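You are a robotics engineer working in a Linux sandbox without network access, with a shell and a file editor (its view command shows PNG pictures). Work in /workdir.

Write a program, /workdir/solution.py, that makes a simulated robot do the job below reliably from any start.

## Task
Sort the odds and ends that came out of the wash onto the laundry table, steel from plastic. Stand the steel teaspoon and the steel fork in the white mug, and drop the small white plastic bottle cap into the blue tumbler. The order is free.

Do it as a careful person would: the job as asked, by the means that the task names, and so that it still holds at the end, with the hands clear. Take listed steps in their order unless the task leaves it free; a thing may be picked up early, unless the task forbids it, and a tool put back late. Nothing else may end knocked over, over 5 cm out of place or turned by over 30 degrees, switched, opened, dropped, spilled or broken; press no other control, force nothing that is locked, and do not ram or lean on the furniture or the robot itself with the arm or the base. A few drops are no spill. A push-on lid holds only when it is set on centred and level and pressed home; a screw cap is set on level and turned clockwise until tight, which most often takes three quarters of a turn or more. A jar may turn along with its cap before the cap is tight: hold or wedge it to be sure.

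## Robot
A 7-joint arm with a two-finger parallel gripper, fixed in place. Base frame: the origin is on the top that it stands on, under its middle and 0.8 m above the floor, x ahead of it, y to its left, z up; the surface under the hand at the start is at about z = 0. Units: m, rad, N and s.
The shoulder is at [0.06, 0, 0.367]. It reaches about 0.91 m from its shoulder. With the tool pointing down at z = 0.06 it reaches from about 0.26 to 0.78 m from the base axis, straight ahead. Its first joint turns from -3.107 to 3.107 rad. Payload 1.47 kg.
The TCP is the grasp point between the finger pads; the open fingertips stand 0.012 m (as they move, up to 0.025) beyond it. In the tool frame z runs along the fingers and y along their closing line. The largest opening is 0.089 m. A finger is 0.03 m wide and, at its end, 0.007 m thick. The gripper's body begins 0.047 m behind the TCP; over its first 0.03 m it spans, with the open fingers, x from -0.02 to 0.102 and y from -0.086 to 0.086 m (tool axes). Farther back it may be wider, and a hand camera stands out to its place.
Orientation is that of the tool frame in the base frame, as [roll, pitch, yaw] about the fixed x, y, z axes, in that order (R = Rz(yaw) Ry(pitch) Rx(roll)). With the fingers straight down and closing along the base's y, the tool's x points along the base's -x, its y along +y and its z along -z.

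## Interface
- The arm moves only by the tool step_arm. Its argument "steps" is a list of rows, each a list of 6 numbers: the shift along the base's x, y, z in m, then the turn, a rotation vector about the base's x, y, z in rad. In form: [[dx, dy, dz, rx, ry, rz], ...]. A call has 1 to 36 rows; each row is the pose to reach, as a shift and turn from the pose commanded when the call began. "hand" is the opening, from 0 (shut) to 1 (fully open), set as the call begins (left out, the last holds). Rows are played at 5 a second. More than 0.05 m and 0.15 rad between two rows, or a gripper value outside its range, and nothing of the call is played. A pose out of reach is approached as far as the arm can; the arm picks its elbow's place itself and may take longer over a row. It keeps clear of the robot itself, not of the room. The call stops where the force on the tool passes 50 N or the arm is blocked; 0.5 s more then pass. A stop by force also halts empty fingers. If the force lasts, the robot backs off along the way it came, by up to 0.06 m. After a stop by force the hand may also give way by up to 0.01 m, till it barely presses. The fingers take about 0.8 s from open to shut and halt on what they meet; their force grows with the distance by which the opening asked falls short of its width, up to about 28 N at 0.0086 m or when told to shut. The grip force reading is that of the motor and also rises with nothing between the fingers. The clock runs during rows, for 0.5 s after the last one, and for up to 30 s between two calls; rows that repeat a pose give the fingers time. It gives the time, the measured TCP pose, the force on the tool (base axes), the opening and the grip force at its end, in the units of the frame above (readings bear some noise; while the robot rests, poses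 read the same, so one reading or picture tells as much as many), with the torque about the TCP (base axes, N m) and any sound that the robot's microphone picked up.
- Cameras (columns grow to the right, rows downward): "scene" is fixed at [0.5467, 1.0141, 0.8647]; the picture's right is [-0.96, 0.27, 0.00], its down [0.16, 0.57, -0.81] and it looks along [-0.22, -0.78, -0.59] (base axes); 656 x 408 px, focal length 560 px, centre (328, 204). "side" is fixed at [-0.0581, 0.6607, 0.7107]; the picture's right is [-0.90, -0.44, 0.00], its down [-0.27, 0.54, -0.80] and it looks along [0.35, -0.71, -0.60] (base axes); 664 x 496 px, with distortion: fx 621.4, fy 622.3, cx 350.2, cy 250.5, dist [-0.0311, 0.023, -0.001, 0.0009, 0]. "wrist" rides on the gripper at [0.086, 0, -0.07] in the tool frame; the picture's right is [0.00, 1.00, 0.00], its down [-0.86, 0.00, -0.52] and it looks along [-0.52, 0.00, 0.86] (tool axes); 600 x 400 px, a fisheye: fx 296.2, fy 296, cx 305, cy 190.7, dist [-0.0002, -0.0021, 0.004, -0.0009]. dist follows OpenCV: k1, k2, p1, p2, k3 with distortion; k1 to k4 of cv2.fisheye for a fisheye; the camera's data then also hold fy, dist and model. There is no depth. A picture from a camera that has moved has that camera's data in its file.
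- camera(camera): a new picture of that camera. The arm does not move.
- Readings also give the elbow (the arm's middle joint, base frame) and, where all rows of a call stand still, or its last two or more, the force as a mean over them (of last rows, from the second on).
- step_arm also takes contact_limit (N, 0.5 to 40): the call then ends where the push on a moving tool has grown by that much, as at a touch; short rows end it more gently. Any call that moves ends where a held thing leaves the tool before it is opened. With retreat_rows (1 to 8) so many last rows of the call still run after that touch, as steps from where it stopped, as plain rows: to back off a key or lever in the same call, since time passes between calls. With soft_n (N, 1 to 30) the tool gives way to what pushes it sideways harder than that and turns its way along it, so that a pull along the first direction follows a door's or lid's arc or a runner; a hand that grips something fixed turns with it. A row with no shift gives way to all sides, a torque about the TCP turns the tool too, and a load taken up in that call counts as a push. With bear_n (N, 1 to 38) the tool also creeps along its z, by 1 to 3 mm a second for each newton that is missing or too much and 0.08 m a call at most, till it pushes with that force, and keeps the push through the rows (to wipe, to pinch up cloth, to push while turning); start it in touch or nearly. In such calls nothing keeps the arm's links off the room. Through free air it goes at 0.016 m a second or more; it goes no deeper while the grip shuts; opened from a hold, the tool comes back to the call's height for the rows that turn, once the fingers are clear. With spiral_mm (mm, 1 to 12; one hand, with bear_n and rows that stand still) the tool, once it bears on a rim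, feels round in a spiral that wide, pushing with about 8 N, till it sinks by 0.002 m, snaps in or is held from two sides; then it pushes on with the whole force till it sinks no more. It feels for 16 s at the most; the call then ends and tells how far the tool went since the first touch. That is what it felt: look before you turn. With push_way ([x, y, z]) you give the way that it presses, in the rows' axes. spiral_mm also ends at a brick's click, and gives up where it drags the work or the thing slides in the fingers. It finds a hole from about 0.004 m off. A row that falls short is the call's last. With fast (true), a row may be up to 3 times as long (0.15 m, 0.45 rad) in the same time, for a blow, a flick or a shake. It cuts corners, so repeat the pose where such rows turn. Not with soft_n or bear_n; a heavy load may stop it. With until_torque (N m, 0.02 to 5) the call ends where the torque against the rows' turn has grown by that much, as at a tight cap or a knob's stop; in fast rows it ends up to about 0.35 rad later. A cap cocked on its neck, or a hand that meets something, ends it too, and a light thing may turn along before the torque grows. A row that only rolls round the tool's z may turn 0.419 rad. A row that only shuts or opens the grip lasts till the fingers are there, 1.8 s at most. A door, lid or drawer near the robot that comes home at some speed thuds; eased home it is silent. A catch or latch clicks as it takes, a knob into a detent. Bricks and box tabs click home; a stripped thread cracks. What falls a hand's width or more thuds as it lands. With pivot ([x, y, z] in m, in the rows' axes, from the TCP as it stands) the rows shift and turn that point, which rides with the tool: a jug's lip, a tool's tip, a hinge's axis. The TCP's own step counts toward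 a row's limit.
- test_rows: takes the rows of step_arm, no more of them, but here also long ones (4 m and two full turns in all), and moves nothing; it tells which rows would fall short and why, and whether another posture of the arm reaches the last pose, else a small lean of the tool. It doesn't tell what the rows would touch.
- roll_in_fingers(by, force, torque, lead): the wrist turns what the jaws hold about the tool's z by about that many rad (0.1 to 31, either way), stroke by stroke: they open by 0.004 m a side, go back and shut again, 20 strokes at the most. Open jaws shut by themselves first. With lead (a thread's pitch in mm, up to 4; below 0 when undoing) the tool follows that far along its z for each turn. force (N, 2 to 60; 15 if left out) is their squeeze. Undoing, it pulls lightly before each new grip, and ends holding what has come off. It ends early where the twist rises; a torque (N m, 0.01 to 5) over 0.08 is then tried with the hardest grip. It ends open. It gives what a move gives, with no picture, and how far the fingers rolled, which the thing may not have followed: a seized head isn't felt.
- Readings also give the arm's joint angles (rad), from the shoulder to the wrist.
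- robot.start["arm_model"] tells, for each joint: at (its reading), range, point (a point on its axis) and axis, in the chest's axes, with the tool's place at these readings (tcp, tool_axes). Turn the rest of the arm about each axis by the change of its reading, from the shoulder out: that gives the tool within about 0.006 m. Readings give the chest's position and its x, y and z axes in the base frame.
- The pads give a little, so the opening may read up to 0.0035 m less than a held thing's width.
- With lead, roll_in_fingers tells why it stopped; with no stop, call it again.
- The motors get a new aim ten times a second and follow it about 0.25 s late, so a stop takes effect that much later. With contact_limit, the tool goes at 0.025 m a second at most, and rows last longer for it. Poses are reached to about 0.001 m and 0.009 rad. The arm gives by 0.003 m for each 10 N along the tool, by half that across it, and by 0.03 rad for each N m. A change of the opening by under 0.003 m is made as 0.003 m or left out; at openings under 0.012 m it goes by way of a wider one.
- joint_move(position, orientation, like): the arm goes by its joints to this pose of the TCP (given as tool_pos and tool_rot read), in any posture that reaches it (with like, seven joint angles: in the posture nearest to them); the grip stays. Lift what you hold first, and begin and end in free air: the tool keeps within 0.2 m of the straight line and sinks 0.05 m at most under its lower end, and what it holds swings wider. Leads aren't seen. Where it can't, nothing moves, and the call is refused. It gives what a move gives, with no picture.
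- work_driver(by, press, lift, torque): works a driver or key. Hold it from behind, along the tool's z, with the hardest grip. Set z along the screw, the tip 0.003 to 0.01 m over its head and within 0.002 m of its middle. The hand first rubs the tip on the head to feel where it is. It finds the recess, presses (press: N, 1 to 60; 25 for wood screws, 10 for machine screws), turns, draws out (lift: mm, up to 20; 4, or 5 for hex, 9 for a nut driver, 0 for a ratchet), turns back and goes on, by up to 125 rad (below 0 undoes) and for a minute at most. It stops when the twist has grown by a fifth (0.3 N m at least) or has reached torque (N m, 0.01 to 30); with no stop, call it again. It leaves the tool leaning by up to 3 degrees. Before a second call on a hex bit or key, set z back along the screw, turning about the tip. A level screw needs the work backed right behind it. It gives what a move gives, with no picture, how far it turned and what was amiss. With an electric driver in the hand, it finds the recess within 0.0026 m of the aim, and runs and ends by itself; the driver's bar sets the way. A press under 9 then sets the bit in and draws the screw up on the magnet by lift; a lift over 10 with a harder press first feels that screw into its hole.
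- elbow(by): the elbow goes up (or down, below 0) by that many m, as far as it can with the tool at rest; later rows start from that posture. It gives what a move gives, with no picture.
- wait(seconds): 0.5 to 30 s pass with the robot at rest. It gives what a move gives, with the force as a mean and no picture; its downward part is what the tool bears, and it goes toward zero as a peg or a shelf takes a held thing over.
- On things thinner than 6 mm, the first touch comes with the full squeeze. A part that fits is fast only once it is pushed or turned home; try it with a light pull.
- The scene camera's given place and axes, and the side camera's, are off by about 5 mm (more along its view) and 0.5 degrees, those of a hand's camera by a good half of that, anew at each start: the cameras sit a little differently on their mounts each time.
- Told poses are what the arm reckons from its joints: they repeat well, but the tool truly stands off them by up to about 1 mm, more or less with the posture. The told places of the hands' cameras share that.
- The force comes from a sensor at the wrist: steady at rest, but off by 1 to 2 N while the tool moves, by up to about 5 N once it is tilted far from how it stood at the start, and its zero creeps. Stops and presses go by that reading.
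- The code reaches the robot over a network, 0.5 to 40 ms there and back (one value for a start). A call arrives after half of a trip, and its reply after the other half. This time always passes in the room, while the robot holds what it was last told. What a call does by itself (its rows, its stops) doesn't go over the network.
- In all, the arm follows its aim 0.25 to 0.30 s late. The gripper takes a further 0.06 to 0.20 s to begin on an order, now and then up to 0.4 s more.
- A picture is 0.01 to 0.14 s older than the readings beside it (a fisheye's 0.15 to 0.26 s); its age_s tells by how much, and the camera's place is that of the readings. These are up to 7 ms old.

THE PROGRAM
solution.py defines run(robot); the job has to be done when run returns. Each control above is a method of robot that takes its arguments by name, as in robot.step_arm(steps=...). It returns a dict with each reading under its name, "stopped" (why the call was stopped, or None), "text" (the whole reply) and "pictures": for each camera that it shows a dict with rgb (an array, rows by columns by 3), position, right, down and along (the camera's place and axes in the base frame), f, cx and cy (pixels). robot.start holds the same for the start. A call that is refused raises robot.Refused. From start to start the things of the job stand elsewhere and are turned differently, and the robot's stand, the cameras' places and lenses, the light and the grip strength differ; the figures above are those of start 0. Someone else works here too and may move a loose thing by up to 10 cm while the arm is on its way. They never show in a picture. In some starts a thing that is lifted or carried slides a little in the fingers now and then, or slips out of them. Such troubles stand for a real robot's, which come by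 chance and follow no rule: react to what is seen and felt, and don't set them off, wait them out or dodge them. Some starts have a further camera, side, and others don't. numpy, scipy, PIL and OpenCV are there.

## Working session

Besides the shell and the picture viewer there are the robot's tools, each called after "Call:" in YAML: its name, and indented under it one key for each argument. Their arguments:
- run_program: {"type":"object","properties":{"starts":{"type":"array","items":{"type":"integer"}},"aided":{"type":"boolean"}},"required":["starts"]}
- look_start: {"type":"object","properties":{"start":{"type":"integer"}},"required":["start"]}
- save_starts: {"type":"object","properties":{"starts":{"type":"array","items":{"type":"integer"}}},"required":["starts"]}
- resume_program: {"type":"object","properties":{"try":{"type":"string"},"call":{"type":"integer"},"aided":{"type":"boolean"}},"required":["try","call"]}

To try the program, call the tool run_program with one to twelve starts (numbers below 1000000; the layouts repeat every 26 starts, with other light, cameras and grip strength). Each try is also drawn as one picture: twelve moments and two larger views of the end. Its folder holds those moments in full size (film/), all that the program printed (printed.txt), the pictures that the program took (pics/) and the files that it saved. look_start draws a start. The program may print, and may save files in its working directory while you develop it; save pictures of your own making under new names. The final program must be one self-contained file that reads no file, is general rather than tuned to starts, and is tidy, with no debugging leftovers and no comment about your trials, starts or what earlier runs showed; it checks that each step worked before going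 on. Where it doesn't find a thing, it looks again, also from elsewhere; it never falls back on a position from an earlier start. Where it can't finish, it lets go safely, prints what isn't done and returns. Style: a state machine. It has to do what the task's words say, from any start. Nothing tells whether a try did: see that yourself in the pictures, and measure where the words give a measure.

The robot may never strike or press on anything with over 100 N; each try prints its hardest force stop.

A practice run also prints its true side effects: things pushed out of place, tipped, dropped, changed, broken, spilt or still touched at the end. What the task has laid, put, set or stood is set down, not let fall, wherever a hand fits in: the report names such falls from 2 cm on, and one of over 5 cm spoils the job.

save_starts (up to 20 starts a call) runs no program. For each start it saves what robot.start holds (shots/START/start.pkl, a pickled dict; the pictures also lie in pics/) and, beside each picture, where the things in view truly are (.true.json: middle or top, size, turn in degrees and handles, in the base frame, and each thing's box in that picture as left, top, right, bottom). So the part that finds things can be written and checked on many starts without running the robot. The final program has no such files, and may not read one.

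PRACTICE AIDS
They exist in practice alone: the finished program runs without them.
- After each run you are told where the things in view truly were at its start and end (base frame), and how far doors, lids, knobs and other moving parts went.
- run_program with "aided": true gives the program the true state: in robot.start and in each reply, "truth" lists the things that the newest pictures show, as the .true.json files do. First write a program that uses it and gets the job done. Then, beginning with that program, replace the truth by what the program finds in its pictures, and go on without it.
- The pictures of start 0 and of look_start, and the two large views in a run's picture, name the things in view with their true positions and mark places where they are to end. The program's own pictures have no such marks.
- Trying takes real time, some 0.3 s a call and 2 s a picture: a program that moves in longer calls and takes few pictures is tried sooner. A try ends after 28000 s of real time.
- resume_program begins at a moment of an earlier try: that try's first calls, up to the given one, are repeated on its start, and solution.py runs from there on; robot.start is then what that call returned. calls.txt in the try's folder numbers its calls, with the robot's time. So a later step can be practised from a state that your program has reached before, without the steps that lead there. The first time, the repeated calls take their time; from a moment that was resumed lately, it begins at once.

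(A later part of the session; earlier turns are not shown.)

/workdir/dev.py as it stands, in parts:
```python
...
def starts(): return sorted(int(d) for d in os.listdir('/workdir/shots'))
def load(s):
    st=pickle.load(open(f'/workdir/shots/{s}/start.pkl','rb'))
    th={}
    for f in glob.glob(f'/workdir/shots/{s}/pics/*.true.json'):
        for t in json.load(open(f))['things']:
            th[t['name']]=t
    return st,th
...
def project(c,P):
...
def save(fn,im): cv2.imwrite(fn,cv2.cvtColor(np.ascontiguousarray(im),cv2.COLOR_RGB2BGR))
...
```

View /tmp/a.png

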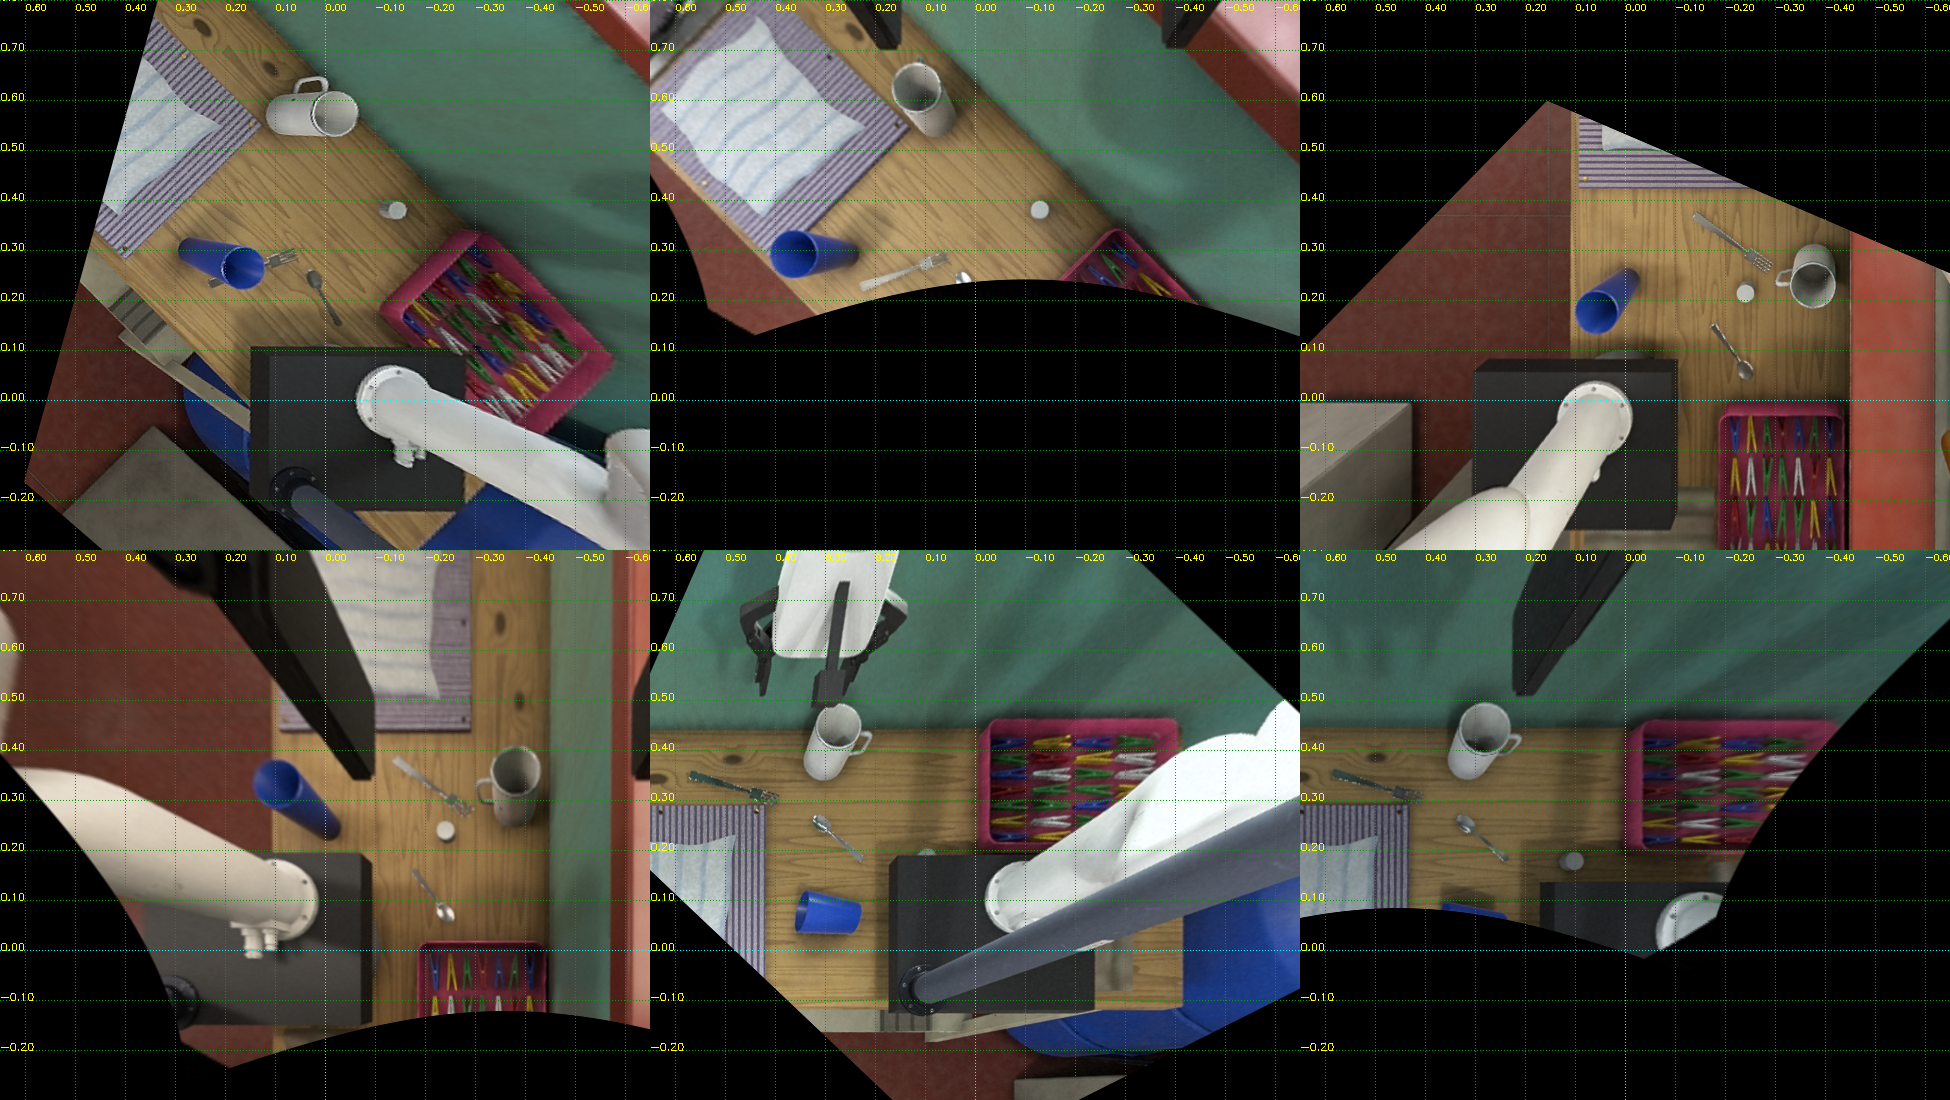

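```bash
cd /workdir; cat > solution.py <<'E'
import numpy as np, time
from scipy.spatial.transform import Rotation as Ro
def run(robot):
    s=robot.start
    print([k for k in s])
    def show(r):
        print({k:v for k,v in r.items() if k not in('pictures','truth','text')}, list(r.get('pictures',{})))
    t=robot.test_rows(steps=[[0,0.2,-0.2,0,0,0],[0,0.2,-0.33,0,0,0],[-0.2,0.1,-0.33,0,0,0]])
    print(t)
    r=robot.joint_move(position=[0.42,0.05,0.15],orientation=[np.pi,0,np.pi],like=[0.1,0,0,1.2,0,1.2,-3.0]); show(r); print(r['text'])
    for hand in (1.0,0.7,0.5,0.35,0.25,0.12,0.0):
        r=robot.step_arm(steps=[[0,0,0,0,0,0]]*4,hand=hand)
        p=np.array(r['tool_pos']); dz=0.034-p[2]
        n=int(abs(dz)/0.04)+1
        r=robot.step_arm(steps=[[0,0,dz*(i+1)/n,0,0,0] for i in range(n)])
        r=robot.step_arm(steps=[[0,0,-0.002*(i+1),0,0,0] for i in range(14)],contact_limit=2.0)
        print(hand,r['time'],r['tool_pos'],r['contact_force'],r['grip_width'],r['stopped'])
        if hand==1.0: print(r['text']); show(r)
        r=robot.step_arm(steps=[[0,0,0.02,0,0,0]])
    r=robot.camera(camera='wrist'); show(r)
    r=robot.step_arm(steps=[[0,0,0.04,0,0,0],[0,0,0.08,0,0,0],[0,0,0.12,0,0,0]],hand=0.3)
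    r=robot.camera(camera='side')
    r=robot.camera(camera='scene')
E
```

```text
(no output)
```

Call:
run_program:
  starts: [0]
  aided: true

```text
start 0: the program ran to its end; ended at 41 s after 34 calls; force stops 0; side effects: none; picture: runs/006_start0/film.png
truly, at the start (base frame, m): teaspoon middle [0.202, 0.006, 0.002], turned 31.0 degrees; fork middle [0.26, 0.148, 0.002], turned -70.0 degrees; bottle cap middle [0.38, -0.122, 0.008], turned 15.0 degrees; plastic tumbler middle [0.295, 0.268, 0.053], turned 46.0 degrees; laundry window casement middle [0.483, -0.294, 0.692], turned to 0.0 degrees (shut 0.0, open 70.0); peg jaw middle [0.251, -0.245, 0.009], turned to -0.0 degrees (shut 0.0, open 18.0); clothes peg middle [0.244, -0.239, 0.009], turned 49.0 degrees; clothes peg middle [0.229, -0.223, 0.009], turned -131.0 degrees; peg jaw middle [0.222, -0.217, 0.009], turned to -0.0 degrees (shut 0.0, open 18.0); clothes peg middle [0.266, -0.26, 0.009], turned 42.0 degrees; peg jaw middle [0.272, -0.267, 0.009], turned to -0.0 degrees (shut 0.0, open 18.0); peg jaw middle [0.207, -0.201, 0.009], turned to -0.0 degrees (shut 0.0, open 18.0); clothes peg middle [0.2, -0.195, 0.009], turned 48.0 degrees; peg jaw middle [0.288, -0.283, 0.009], turned to -0.0 degrees (shut 0.0, open 18.0); clothes peg middle [0.295, -0.289, 0.009], turned -132.0 degrees; peg jaw middle [0.185, -0.179, 0.009], turned to -0.0 degrees (shut 0.0, open 18.0)
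truly, at the end (base frame, m): teaspoon middle [0.202, 0.006, 0.002], turned 31.0 degrees; fork middle [0.26, 0.148, 0.002], turned -70.0 degrees; bottle cap middle [0.38, -0.122, 0.008], turned 15.0 degrees; plastic tumbler middle [0.295, 0.268, 0.053], turned 46.0 degrees; enamel mug middle [0.582, 0.085, 0.043], turned 3.0 degrees; peg jaw middle [0.185, -0.179, 0.009], turned to -0.0 degrees (shut 0.0, open 18.0); peg jaw middle [0.207, -0.201, 0.009], turned to -0.0 degrees (shut 0.0, open 18.0); clothes peg middle [0.2, -0.195, 0.009], turned 48.0 degrees; clothes peg middle [0.178, -0.173, 0.009], turned 48.0 degrees; peg jaw middle [0.222, -0.217, 0.009], turned to -0.0 degrees (shut 0.0, open 18.0); clothes peg middle [0.163, -0.157, 0.009], turned -132.0 degrees; clothes peg middle [0.229, -0.223, 0.009], turned -131.0 degrees; peg jaw middle [0.157, -0.151, 0.009], turned to -0.0 degrees (shut 0.0, open 18.0); clothes peg middle [0.244, -0.239, 0.009], turned 49.0 degrees; peg jaw middle [0.251, -0.245, 0.009], turned to -0.0 degrees (shut 0.0, open 18.0); clothes peg middle [0.266, -0.26, 0.009], turned 42.0 degrees
truly, parts that move: laundry window casement turns from 0 (shut) to 70 (open) degrees: 0 at the start, 0 to 0 on the way, 0 at the end; peg jaw turns from 0 (shut) to 18 (open) degrees: -0 at the start, -0 to -0 on the way, -0 at the end; peg jaw turns from 0 (shut) to 18 (open) degrees: -0 at the start, -0 to -0 on the way, -0 at the end; peg jaw turns from 0 (shut) to 18 (open) degrees: -0 at the start, -0 to -0 on the way, -0 at the end; peg jaw turns from 0 (shut) to 18 (open) degrees: -0 at the start, -0 to -0 on the way, -0 at the end; peg jaw turns from 0 (shut) to 18 (open) degrees: -0 at the start, -0 to -0 on the way, -0 at the end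; peg jaw turns from 0 (shut) to 18 (open) degrees: -0 at the start, -0 to -0 on the way, -0 at the end; peg jaw turns from 0 (shut) to 18 (open) degrees: -0 at the start, -0 to -0 on the way, -0 at the end
 -0.02, 0.0]
grip_width: 0.0888
grasp_force: 0.1
joint angles: [-1.377, 1.456, 1.325, 2.478, -1.707, 1.34, -2.037]
elbow: [0.1661, -0.2771, 0.388]
joints allow a turn about the tool's z of: [5.236, -0.873]
the forearm leant on something, up to 60 N
chest position: [0.0, -0.0002, 0.3671]
chest axes: [[1.0, 0.0, 0.0002], [0.0, 1.0, -0.0001], [-0.0002, 0.0001, 1.0]]
hardest press of base, trunk or arm so far: 59 N
stops so far: 2
stopped in row 7: the arm was blocked (forearm on something outside); the commanded pose is now the measured one
{'stopped': 'stopped in row 7: the arm was blocked (forearm on something outside); the commanded pose is now the measured one', 'time': 10.1, 'tool_pos': [0.4203, 0.0463, 0.0492], 'tool_rot': [-3.126, 0.005, 3.142], 'contact_force': [-0.2, 0.2, 0.3], 'moment': [-0.03, -0.02, 0.0], 'grip_width': 0.0888, 'grasp_force': 0.1, 'joint angles': [-1.377, 1.456, 1.325, 2.478, -1.707, 1.34, -2.037], 'elbow': [0.1661, -0.2771, 0.388], "joints allow a turn about the tool's z of": [5.236, -0.873], 'the forearm leant on something, up to 60 N': '', 'chest position': [0.0, -0.0002, 0.3671], 'chest axes': [[1.0, 0.0, 0.0002], [0.0, 1.0, -0.0001], [-0.0002, 0.0001, 1.0]], 'hardest press of base, trunk or arm so far': '59 N', 'stops so far': 2, 'stopped in row 7': 'the arm was blocked (forearm on something outside); the commanded pose is now the measured one'} []
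0.7 15.0 [0.4206, 0.0434, 0.0447] [-0.2, 0.0, -0.1] 0.0621 stopped in row 5: the arm was blocked (forearm on something outside); the commanded pose is now the measured one
0.5 20.1 [0.42, 0.0417, 0.0389] [-0.2, 0.2, 0.2] 0.0449 stopped in row 5: the arm was blocked (forearm on something outside); the commanded pose is now the measured one
0.35 24.3 [0.4203, 0.0402, 0.0337] [0.0, 0.0, -0.1] 0.0308 stopped in row 4: the arm was blocked (forearm on something outside); the commanded pose is now the measured one
0.25 29.1 [0.4209, 0.0392, 0.0293] [0.0, 0.0, 0.0] 0.0221 stopped in row 6: the arm was blocked (forearm on something outside); the commanded pose is now the measured one
0.12 34.3 [0.421, 0.0386, 0.0271] [0.0, 0.2, 0.5] 0.0108 stopped in row 7: the force on the tool changed by as much as was asked; the commanded pose now lies on the row's line, as far along as the tool got
0.0 39.2 [0.4213, 0.0376, 0.027] [-0.4, 0.3, -0.1] 0.0 stopped in row 7: the arm was blocked (forearm on something outside); the commanded pose is now the measured one
{'stopped': None, 'taken': ''} ['wrist']
```

```bash
cd /workdir; head -c 3500 runs/006_start0/printed.txt; ls runs/006_start0 runs/006_start0/*/; head -8 runs/006_start0/calls.txt
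```

```text
['stopped', 'text', 'time', 'tool_pos', 'tool_rot', 'contact_force', 'moment', 'grip_width', 'grasp_force', 'joint angles', 'elbow', 'chest position', 'chest axes', 'truth', 'pictures', 'arm_model']
{'stopped': None, 'text': "would fall short: row 3 (row 3: the arm would meet the robot's body; short by 0.156 m and 0.0 rad; no clear posture reaches the last pose from here)", 'would fall short': "row 3 (row 3: the arm would meet the robot's body; short by 0.156 m and 0.0 rad; no clear posture reaches the last pose from here)", 'truth': [{'name': 'teaspoon', 'centre': [0.202, 0.006, 0.002], 'size': [0.13, 0.025, 0.005], 'yaw': 31.0, 'tilt': 0, 'foot_top_z': [0.0, 0.005], 'handles': [[0.18, -0.008, 0.002]]}, {'name': 'fork', 'centre': [0.26, 0.148, 0.002], 'size': [0.185, 0.024, 0.004], 'yaw': -70.0, 'tilt': 0, 'foot_top_z': [0.0, 0.004], 'handles': [[0.247, 0.182, 0.002]]}, {'name': 'bottle cap', 'centre': [0.38, -0.122, 0.008], 'size': [0.034, 0.034, 0.016], 'yaw': 15.0, 'tilt': 0, 'foot_top_z': [0.0, 0.016]}, {'name': 'plastic tumbler', 'centre': [0.295, 0.268, 0.053], 'size': [0.074, 0.075, 0.105], 'yaw': 46.0, 'tilt': 0, 'foot_top_z': [0.0, 0.105]}, {'name': 'laundry window casement', 'centre': [0.483, -0.294, 0.692], 'handles': [[0.619, -0.093, 0.493]], 'moves': 'turns', 'axis': [0.0, 0.0, -1.0], 'pivot': [0.314, -0.485, 0.35], 'now': 0.0, 'shut_open': [0.0, 70.0]}, {'name': 'peg jaw', 'centre': [0.251, -0.245, 0.009], 'moves': 'turns', 'axis': [0.0, 0.0, -1.0], 'pivot': [0.247, -0.242, 0.009], 'now': -0.0, 'shut_open': [0.0, 18.0]}, {'name': 'clothes peg', 'centre': [0.244, -0.239, 0.009], 'size': [0.072, 0.009, 0.01], 'yaw': 49.0, 'tilt': 0, 'foot_top_z': [0.004, 0.014]}, {'name': 'clothes peg', 'centre': [0.229, -0.223, 0.009], 'size': [0.072, 0.009, 0.01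], 'yaw': -131.0, 'tilt': 0, 'foot_top_z': [0.004, 0.014]}, {'name': 'peg jaw', 'centre': [0.222, -0.217, 0.009], 'moves': 'turns', 'axis': [0.0, 0.0, -1.0], 'pivot': [0.226, -0.22, 0.009], 'now': -0.0, 'shut_open': [0.0, 18.0]}, {'name': 'clothes peg', 'centre': [0.266, -0.26, 0.009], 'size': [0.072, 0.009, 0.01], 'yaw': 42.0, 'tilt': 0, 'foot_top_z': [0.004, 0.014]}, {'name': 'peg jaw', 'centre': [0.272, -0.267, 0.009], 'moves': 'turns', 'axis': [0.0, 0.0, -1.0], 'pivot': [0.269, -0.264, 0.009], 'now': -0.0, 'shut_open': [0.0, 18.0]}, {'name': 'peg jaw', 'centre': [0.207, -0.201, 0.009], 'moves': 'turns', 'axis': [0.0, 0.0, -1.0], 'pivot': [0.204, -0.198, 0.009], 'now': -0.0, 'shut_open': [0.0, 18.0]}, {'name': 'clothes peg', 'centre': [0.2, -0.195, 0.009], 'size': [0.072, 0.009, 0.01], 'yaw': 48.0, 'tilt': 0, 'foot_top_z': [0.004, 0.014]}, {'name': 'peg jaw', 'centre': [0.288, -0.283, 0.009], 'moves': 'turns', 'axis': [0.0, 0.0, -1.0], 'pivot': [0.291, -0.286, 0.009], 'now': -0.0, 'shut_open': [0.0, 18.0]}, {'name': 'clothes peg', 'centre': [0.295, -0.289, 0.009], 'size': [0.072, 0.009, 0.01], 'yaw': -132.0, 'tilt': 0, 'foot_top_z': [0.004, 0.014]}, {'name': 'peg jaw', 'centre': [0.185, -0.179, 0.009], 'moves': 'turns', 'axis': [0.0, 0.0, -1.0], 'pivot': [0.182, -0.176, 0.009], 'now': -0.0, 'shut_open': [0.0, 18.0]}], 'pictures': {}}
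{'stopped': None, 'time': 5.6, 'tool_pos': [0.4201, 0.0506, 0.1502], 'tool_rot': [3.141, 0.0, 3.138], 'contact_force': [0.1, 0.0, 0.0], 'moment': [-0.01, 0.0, -0.01], 'grip_width': 0.0888, 'grasp_force': 0.1, 'joint angles': [-1.435, 1.398, 1.632, 2.505, -1.419, 1.468, -2.072], 'elbow': [0.1509, -0.2779, 0.421], 'chest position': [0.0, -0.0002, 0.36runs/006_start0:
calls.txt
film
film.png
pics
printed.txt
solution.py

runs/006_start0/film/:
00_0s.png
01_6s.png
02_11s.png
03_11s.png
04_18s.png
05_23s.png
06_29s.png
07_34s.png
08_40s.png
09_40s.png
10_41s.png
11_41s.png

runs/006_start0/pics/:
000_scene.json
000_scene.png
000_side.json
000_side.png
000_wrist.json
000_wrist.png
038_wrist.json
038_wrist.png
040_side.json
040_side.png
041_scene.json
041_scene.png
1 0.1 s test_rows
2 5.6 s joint_move
3 7.0 s step_arm
4 8.3 s step_arm
5 10.1 s step_arm
6 10.8 s step_arm
7 12.6 s step_arm
8 13.5 s step_arm
```

View /workdir/runs/006_start0/film.png

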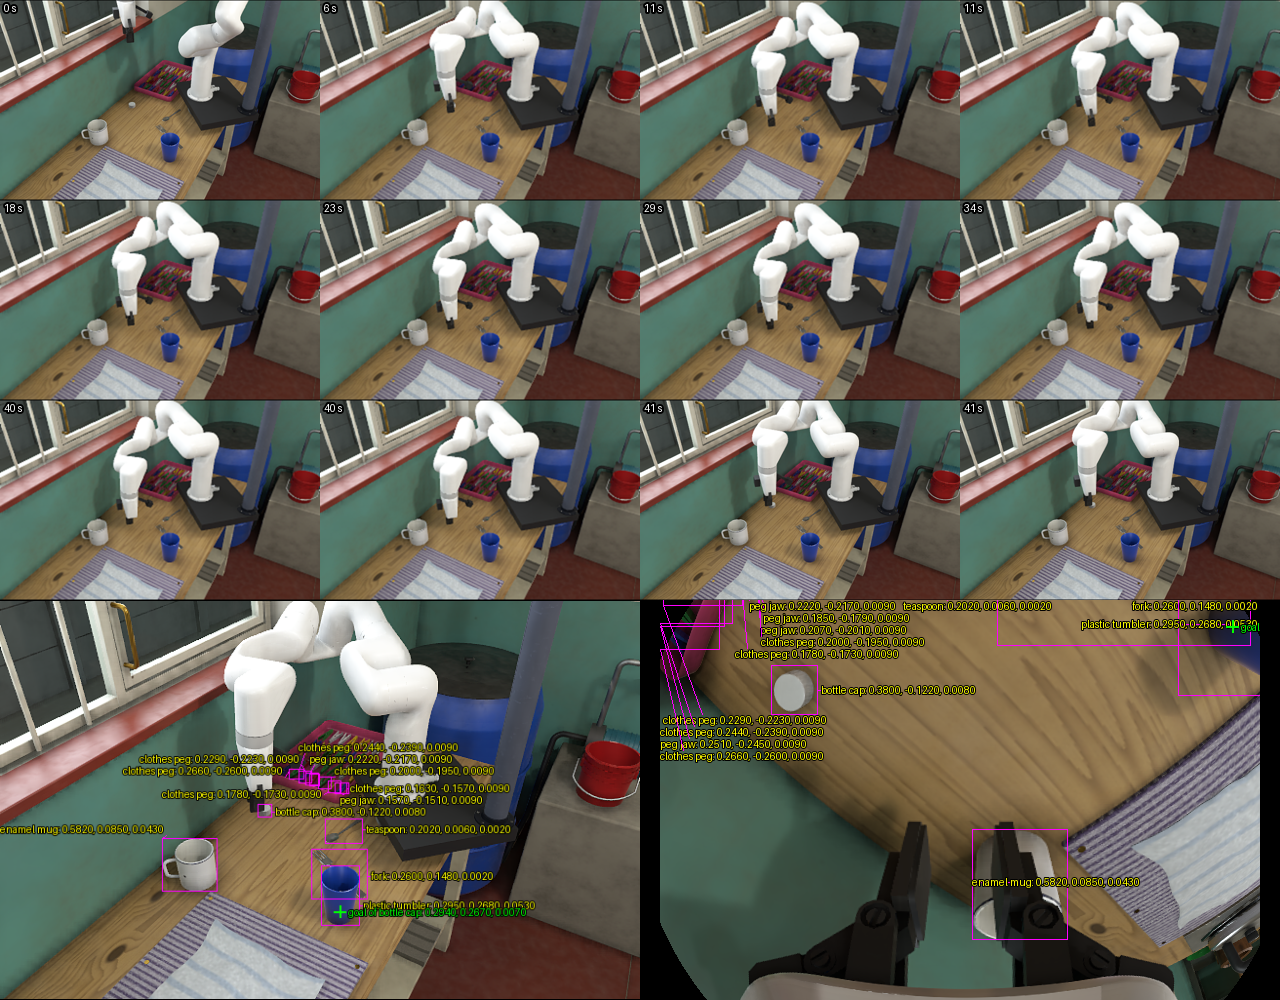

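```bash
cd /workdir; cat > wall.py <<'E'
from dev import *
def hsv(rgb): return cv2.cvtColor(rgb.astype(np.float32)/255,cv2.COLOR_RGB2HSV)
def wall(pics):
    maps=[]
    for c in pics:
        h=hsv(cv2.GaussianBlur(c['rgb'],(0,0),0.8))
        wood=(h[...,0]>22)&(h[...,0]<52)&(h[...,1]>0.3)&(h[...,2]>0.1)
        green=(h[...,0]>100)&(h[...,0]<200)&(h[...,1]>0.12)&(h[...,2]>0.08)
        maps.append((c,wood.astype(np.float32),green.astype(np.float32)))
    def score(ths,ds,gap):
        T,D,U=np.meshgrid(ths,ds,np.arange(-0.1,0.9,0.01),indexing='ij')
        tot=0
        for c,w,g in maps:
            r=1
            for m,o in((w,-gap),(g,gap)):
                P=np.stack([(D+o)*np.cos(T)-U*np.sin(T),(D+o)*np.sin(T)+U*np.cos(T),0*T],-1)
                uv=project(c,P).astype(np.float32).reshape(-1,U.shape[2],2)
                r=r*cv2.remap(m,uv[...,0],uv[...,1],cv2.INTER_LINEAR).reshape(U.shape)
            tot=tot+r.sum(-1)
        i,j=np.unravel_index(tot.argmax(),tot.shape); return ths[i],ds[j],tot.max()
    t,d,_=score(np.radians(np.arange(-180,180,2.)),np.arange(0.25,0.7,0.01),0.02)
    return score(t+np.radians(np.arange(-3,3,0.25)),d+np.arange(-0.03,0.03,0.002),0.005)
if __name__=='__main__':
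    W={}
    for s in starts():
        st,th=load(s); W[s]=wall(st['pictures'].values())
    for l in range(26): print(l,[(round(np.degrees(W[s][0]),1).item(),round(W[s][1],3).item(),int(W[s][2])) for s in W if s%26==l])
    pickle.dump(W,open('walls.pkl','wb'))
    acc=0;n=0
    V,Z=np.meshgrid(np.arange(-0.12,0.2,0.0005),np.arange(0.6,0.15,-0.0005))
    for s in starts()[:40]:
        st,_=load(s); t,d,_=W[s]
        for c in st['pictures'].values():
            h=hsv(c['rgb']); red=(((h[...,0]<20)|(h[...,0]>345))&(h[...,1]>0.15)).astype(np.float32); green=((h[...,0]>100)&(h[...,0]<200)&(h[...,1]>0.12)).astype(np.float32)
            for U in (0.1,0.3):
                P=np.stack([(d+V)*np.cos(t)-U*np.sin(t),(d+V)*np.sin(t)+U*np.cos(t),Z],-1)
                uv=project(c,P).astype(np.float32)
                r=cv2.GaussianBlur(cv2.remap(red,uv[...,0],uv[...,1],1),(0,0),2); g=cv2.GaussianBlur(cv2.remap(green,uv[...,0],uv[...,1],1),(0,0),2)
                gr=cv2.GaussianBlur(cv2.remap(h[...,2],uv[...,0],uv[...,1],1,borderMode=1),(0,0),2)
                e=np.hypot(cv2.Sobel(gr,5,1,0),cv2.Sobel(gr,5,0,1))
                acc=acc+np.stack([e*r*8,r*g*4,e*3],-1)
    acc=(acc/acc.max((0,1))*255).astype(np.uint8)
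    for z in np.arange(0.2,0.6,0.05): r=int((0.6-z)/0.0005); acc[r,::4]=255; cv2.putText(acc,'%.2f'%z,(0,r),0,0.4,(255,255,0))
    for v in np.arange(-0.1,0.2,0.05): r=int((v+0.12)/0.0005); acc[::4,r]=255; cv2.putText(acc,'%.2f'%v,(r,10),0,0.4,(255,255,0))
    save('/tmp/a.png',acc)
E
python3 wall.py
```

```text
0 [(-45.2, 0.448, 119), (-44.7, 0.444, 93)]
1 [(-45.2, 0.446, 100), (-45.0, 0.446, 130)]
2 [(-44.7, 0.448, 61), (-44.5, 0.444, 46)]
3 [(0.2, 0.444, 161), (0.2, 0.446, 108), (0.5, 0.454, 135), (0.5, 0.458, 122), (0.5, 0.452, 124)]
4 [(-45.0, 0.45, 74), (-45.0, 0.456, 112)]
5 [(-89.3, 0.448, 30), (-89.2, 0.46, 58)]
6 [(-89.8, 0.448, 60), (-89.2, 0.452, 39)]
7 [(-44.2, 0.452, 71), (-44.5, 0.446, 175)]
8 [(-45.8, 0.442, 72), (-45.0, 0.45, 107)]
9 [(-90.8, 0.446, 77), (-90.0, 0.446, 130)]
10 [(0.0, 0.448, 109)]
11 [(-45.0, 0.452, 152), (-45.0, 0.454, 99)]
12 [(-89.2, 0.45, 71), (-89.5, 0.454, 93), (-90.0, 0.446, 160)]
13 [(-44.7, 0.452, 148), (-45.0, 0.454, 124), (-45.0, 0.448, 139)]
14 [(-90.2, 0.452, 178), (-89.5, 0.454, 87), (-89.8, 0.448, 80)]
15 [(-45.0, 0.448, 138), (-44.5, 0.452, 110), (-44.7, 0.444, 124)]
16 [(-90.0, 0.398, 114), (-90.5, 0.382, 82), (-90.0, 0.394, 60)]
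17 [(-135.2, 0.444, 84), (-135.0, 0.454, 113), (-135.0, 0.446, 64)]
18 [(-44.7, 0.452, 126), (-44.5, 0.454, 63), (-44.7, 0.452, 55)]
19 [(-135.8, 0.434, 75), (-135.0, 0.438, 54), (-135.0, 0.424, 56)]
20 [(-0.2, 0.446, 103), (0.0, 0.444, 97), (0.5, 0.456, 184)]
21 [(-0.2, 0.45, 131), (0.5, 0.448, 150), (0.0, 0.442, 63)]
22 [(-45.0, 0.45, 148), (-44.7, 0.446, 155), (-44.7, 0.446, 197)]
23 [(-89.0, 0.406, 63), (-89.8, 0.408, 105)]
24 [(-44.7, 0.452, 103), (-44.5, 0.444, 135)]
25 [(-44.2, 0.452, 95), (-45.2, 0.44, 83)]Traceback (most recent call last):
  File "/workdir/wall.py", line 44, in <module>
    for v in np.arange(-0.1,0.2,0.05): r=int((v+0.12)/0.0005); acc[::4,r]=255; cv2.putText(acc,'%.2f'%v,(r,10),0,0.4,(255,255,0))
                                                               ~~~^^^^^^^
IndexError: index 640 is out of bounds for axis 1 with size 640
```

View /tmp/a.png

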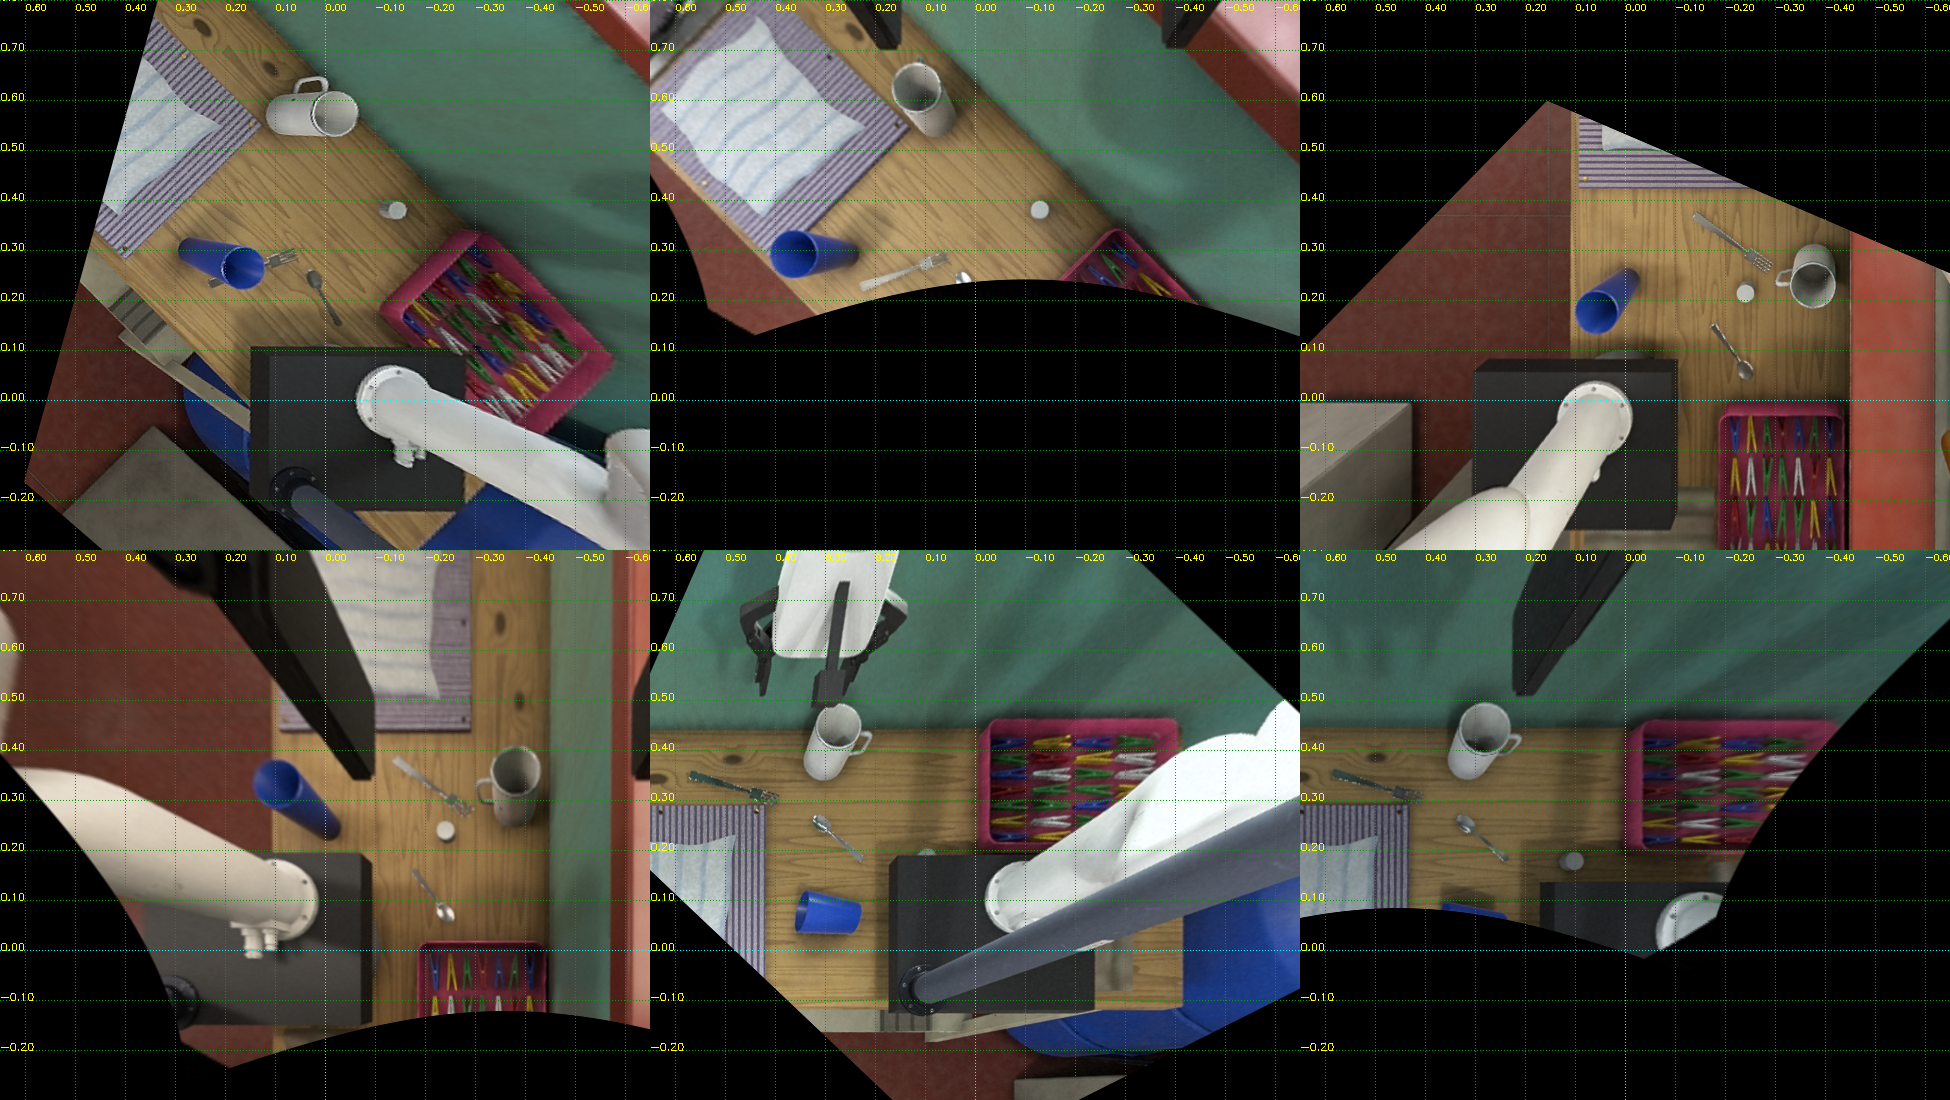

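```bash
cd /workdir; sed -i 's/for v in np.arange(-0.1,0.2,0.05)/for v in np.arange(-0.1,0.19,0.05)/' wall.py; python3 wall.py >/dev/null
```

```text
(no output)
```

View /tmp/a.png

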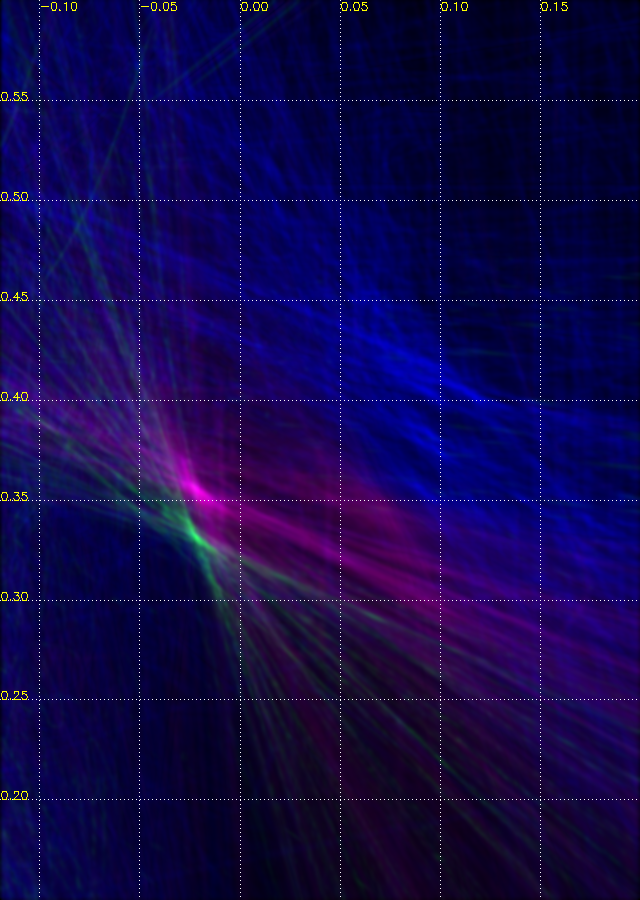

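```bash
cd /workdir
cat > carve.py <<'E'
from dev import *
from scipy.spatial.transform import Rotation as Ro
def rot(a,t): return Ro.from_rotvec(np.array(a)*t).as_matrix()
def zero_model(m):
    P=np.array(m['point'])+[0,0,0.367]; A=np.array(m['axis']); A/=np.linalg.norm(A,axis=1)[:,None]
    T=np.eye(4); T[:3,:3]=np.array(m['tool_axes']).T; T[:3,3]=np.array(m['tcp'])+[0,0,0.367]
    for i in range(7):
        R=rot(A[i],-m['at'][i])
        P[i+1:]=(P[i+1:]-P[i])@R.T+P[i]; A[i+1:]=A[i+1:]@R.T
        T[:3,3]=R@(T[:3,3]-P[i])+P[i]; T[:3,:3]=R@T[:3,:3]
    return P,A,T
def frames(P,A,q):
    T=np.eye(4); out=[]
    for i in range(7):
        M=np.eye(4); M[:3,:3]=rot(A[i],q[i]); M[:3,3]=P[i]-M[:3,:3]@P[i]; T=T@M; out.append(T)
    return out
if __name__=='__main__':
    np.set_printoptions(precision=4,suppress=True)
    for s in (0,3): print(*zero_model(load(s)[0]['arm_model']),sep='\n')
    P,A,T0=zero_model(load(3)[0]['arm_model'])
    res=0.005
    cen={0:(0.06,0,0.33),1:(0.06,0,0.45),2:(0.09,0,0.62),3:(0.16,0,0.58),4:(0.19,0,0.38),5:(0.23,0,0.29),6:(0.266,0,0.15)}
    g=np.arange(-0.15,0.151,res); G=np.stack(np.meshgrid(g,g,g,indexing='ij'),-1)
    rows=[]
    data=[]
    for s in starts():
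        st,_=load(s); F=frames(P,A,st['arm_model']['at'])
        for n in('scene','side'):
            c=st['pictures'][n]; h=cv2.cvtColor(cv2.GaussianBlur(c['rgb'],(0,0),1),cv2.COLOR_RGB2HSV)
            data.append((F,c,np.where((h[...,1]<55)&(h[...,2]>70),2,np.where((h[...,1]<70)&(h[...,2]<=70),3,1)).astype(np.uint8)))
    for k in range(7):
        ok=0;n=0
        for F,c,m in data:
            uv=project(c,(G+cen[k])@F[k][:3,:3].T+F[k][:3,3]).astype(np.float32).reshape(len(g),-1,2)
            v=cv2.remap(m,uv[...,0],uv[...,1],0).reshape(G.shape[:3])
            ok=ok+((v==2)|((v==3)&(k==6))); n=n+(v>0)
        p=ok/np.maximum(n,1)*(n>8)
        ims=[]
        for ax in(1,0):
            im=p.max(ax).T[::-1]; im=cv2.resize((np.clip((im-0.7)/0.3,0,1)*255).astype(np.uint8),None,fx=4,fy=4,interpolation=1); im=cv2.cvtColor(im,cv2.COLOR_GRAY2RGB)
            for j in range(7): im[2+j*40,::3]=(255,0,0) if j==3 else (0,200,0); im[::3,2+j*40]=(255,0,0) if j==3 else (0,200,0)
            cv2.putText(im,f'L{k+1} {"xz" if ax==1 else "yz"} {cen[k]}',(3,14),0,0.4,(255,255,0)); ims.append(im)
        rows.append(np.vstack(ims))
    save('/tmp/a.png',np.hstack(rows))
E
python3 carve.py
```

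```text
[[ 0.06    0.      0.367 ]
 [ 0.06    0.      0.367 ]
 [ 0.06   -0.      0.6601]
 [ 0.1125 -0.      0.66  ]
 [ 0.0351 -0.      1.0026]
 [ 0.0351 -0.      1.0026]
 [-0.0409 -0.      1.0996]]
[[ 0.      0.      1.    ]
 [-0.0001  1.      0.    ]
 [ 0.0001 -0.      1.    ]
 [-0.0001  1.      0.    ]
 [ 0.0001 -0.0001  1.    ]
 [-0.0002  1.      0.0001]
 [ 0.0001 -0.0001  1.    ]]
[[-1.      0.      0.0001 -0.0409]
 [-0.     -1.     -0.0001 -0.0001]
 [ 0.0001 -0.      1.      1.2494]
 [ 0.      0.      0.      1.    ]]
[[ 0.06    0.      0.367 ]
 [ 0.06    0.      0.367 ]
 [ 0.06    0.0001  0.66  ]
 [ 0.1125 -0.      0.6601]
 [ 0.0351  0.      1.0025]
 [ 0.0351  0.      1.0025]
 [-0.0409 -0.      1.0995]]
[[ 0.      0.      1.    ]
 [ 0.0001  1.      0.    ]
 [ 0.     -0.      1.    ]
 [ 0.0001  1.      0.    ]
 [-0.     -0.0001  1.    ]
 [-0.      1.      0.    ]
 [-0.0001 -0.      1.    ]]
[[-1.      0.     -0.0001 -0.041 ]
 [-0.     -1.     -0.     -0.0001]
 [-0.0001 -0.      1.      1.2493]
 [ 0.      0.      0.      1.    ]]
```

View /tmp/a.png

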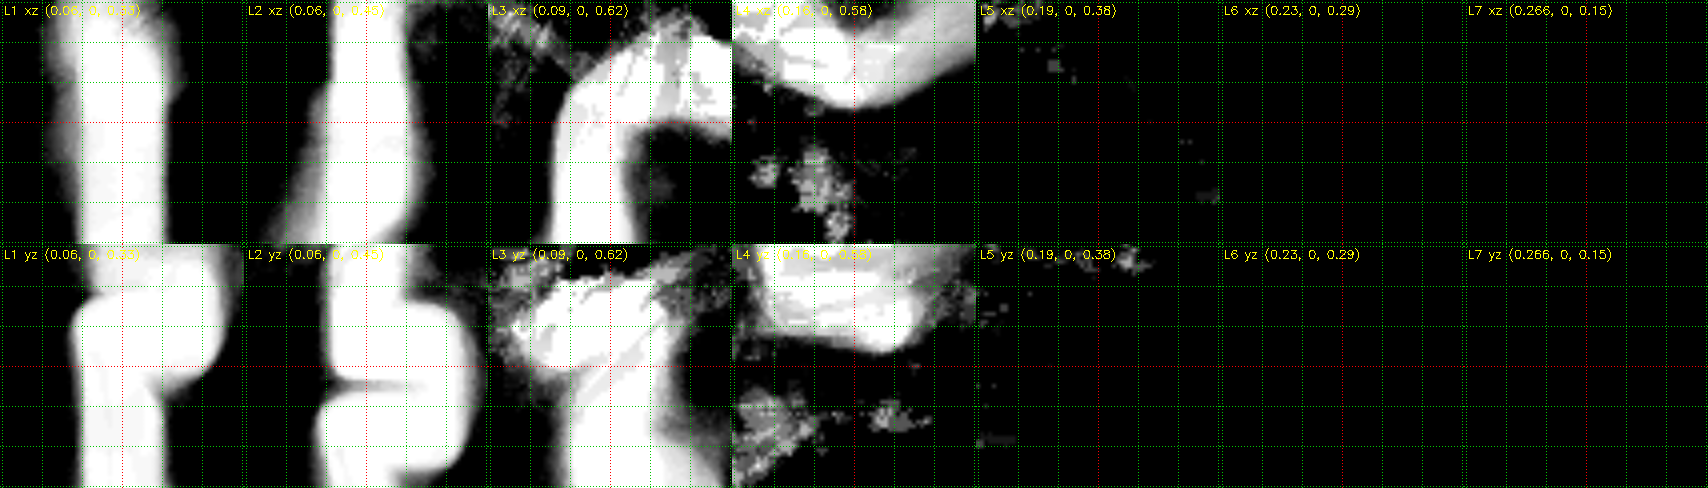

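```bash
cd /workdir; sed -i 's/cen={.*/cen={0:(0.06,0,0.33),1:(0.06,0,0.45),2:(0.09,0,0.62),3:(0.06,0,0.75),4:(0.035,0,0.95),5:(0.0,0,1.05),6:(-0.041,0,1.15)}/; s/fx=4,fy=4/fx=6,fy=6/; s/2+j\*40/3+j*60/g; s/for k in range(7):/for k in range(2,7):/' carve.py; python3 carve.py >/dev/null
```

```text
(no output)
```

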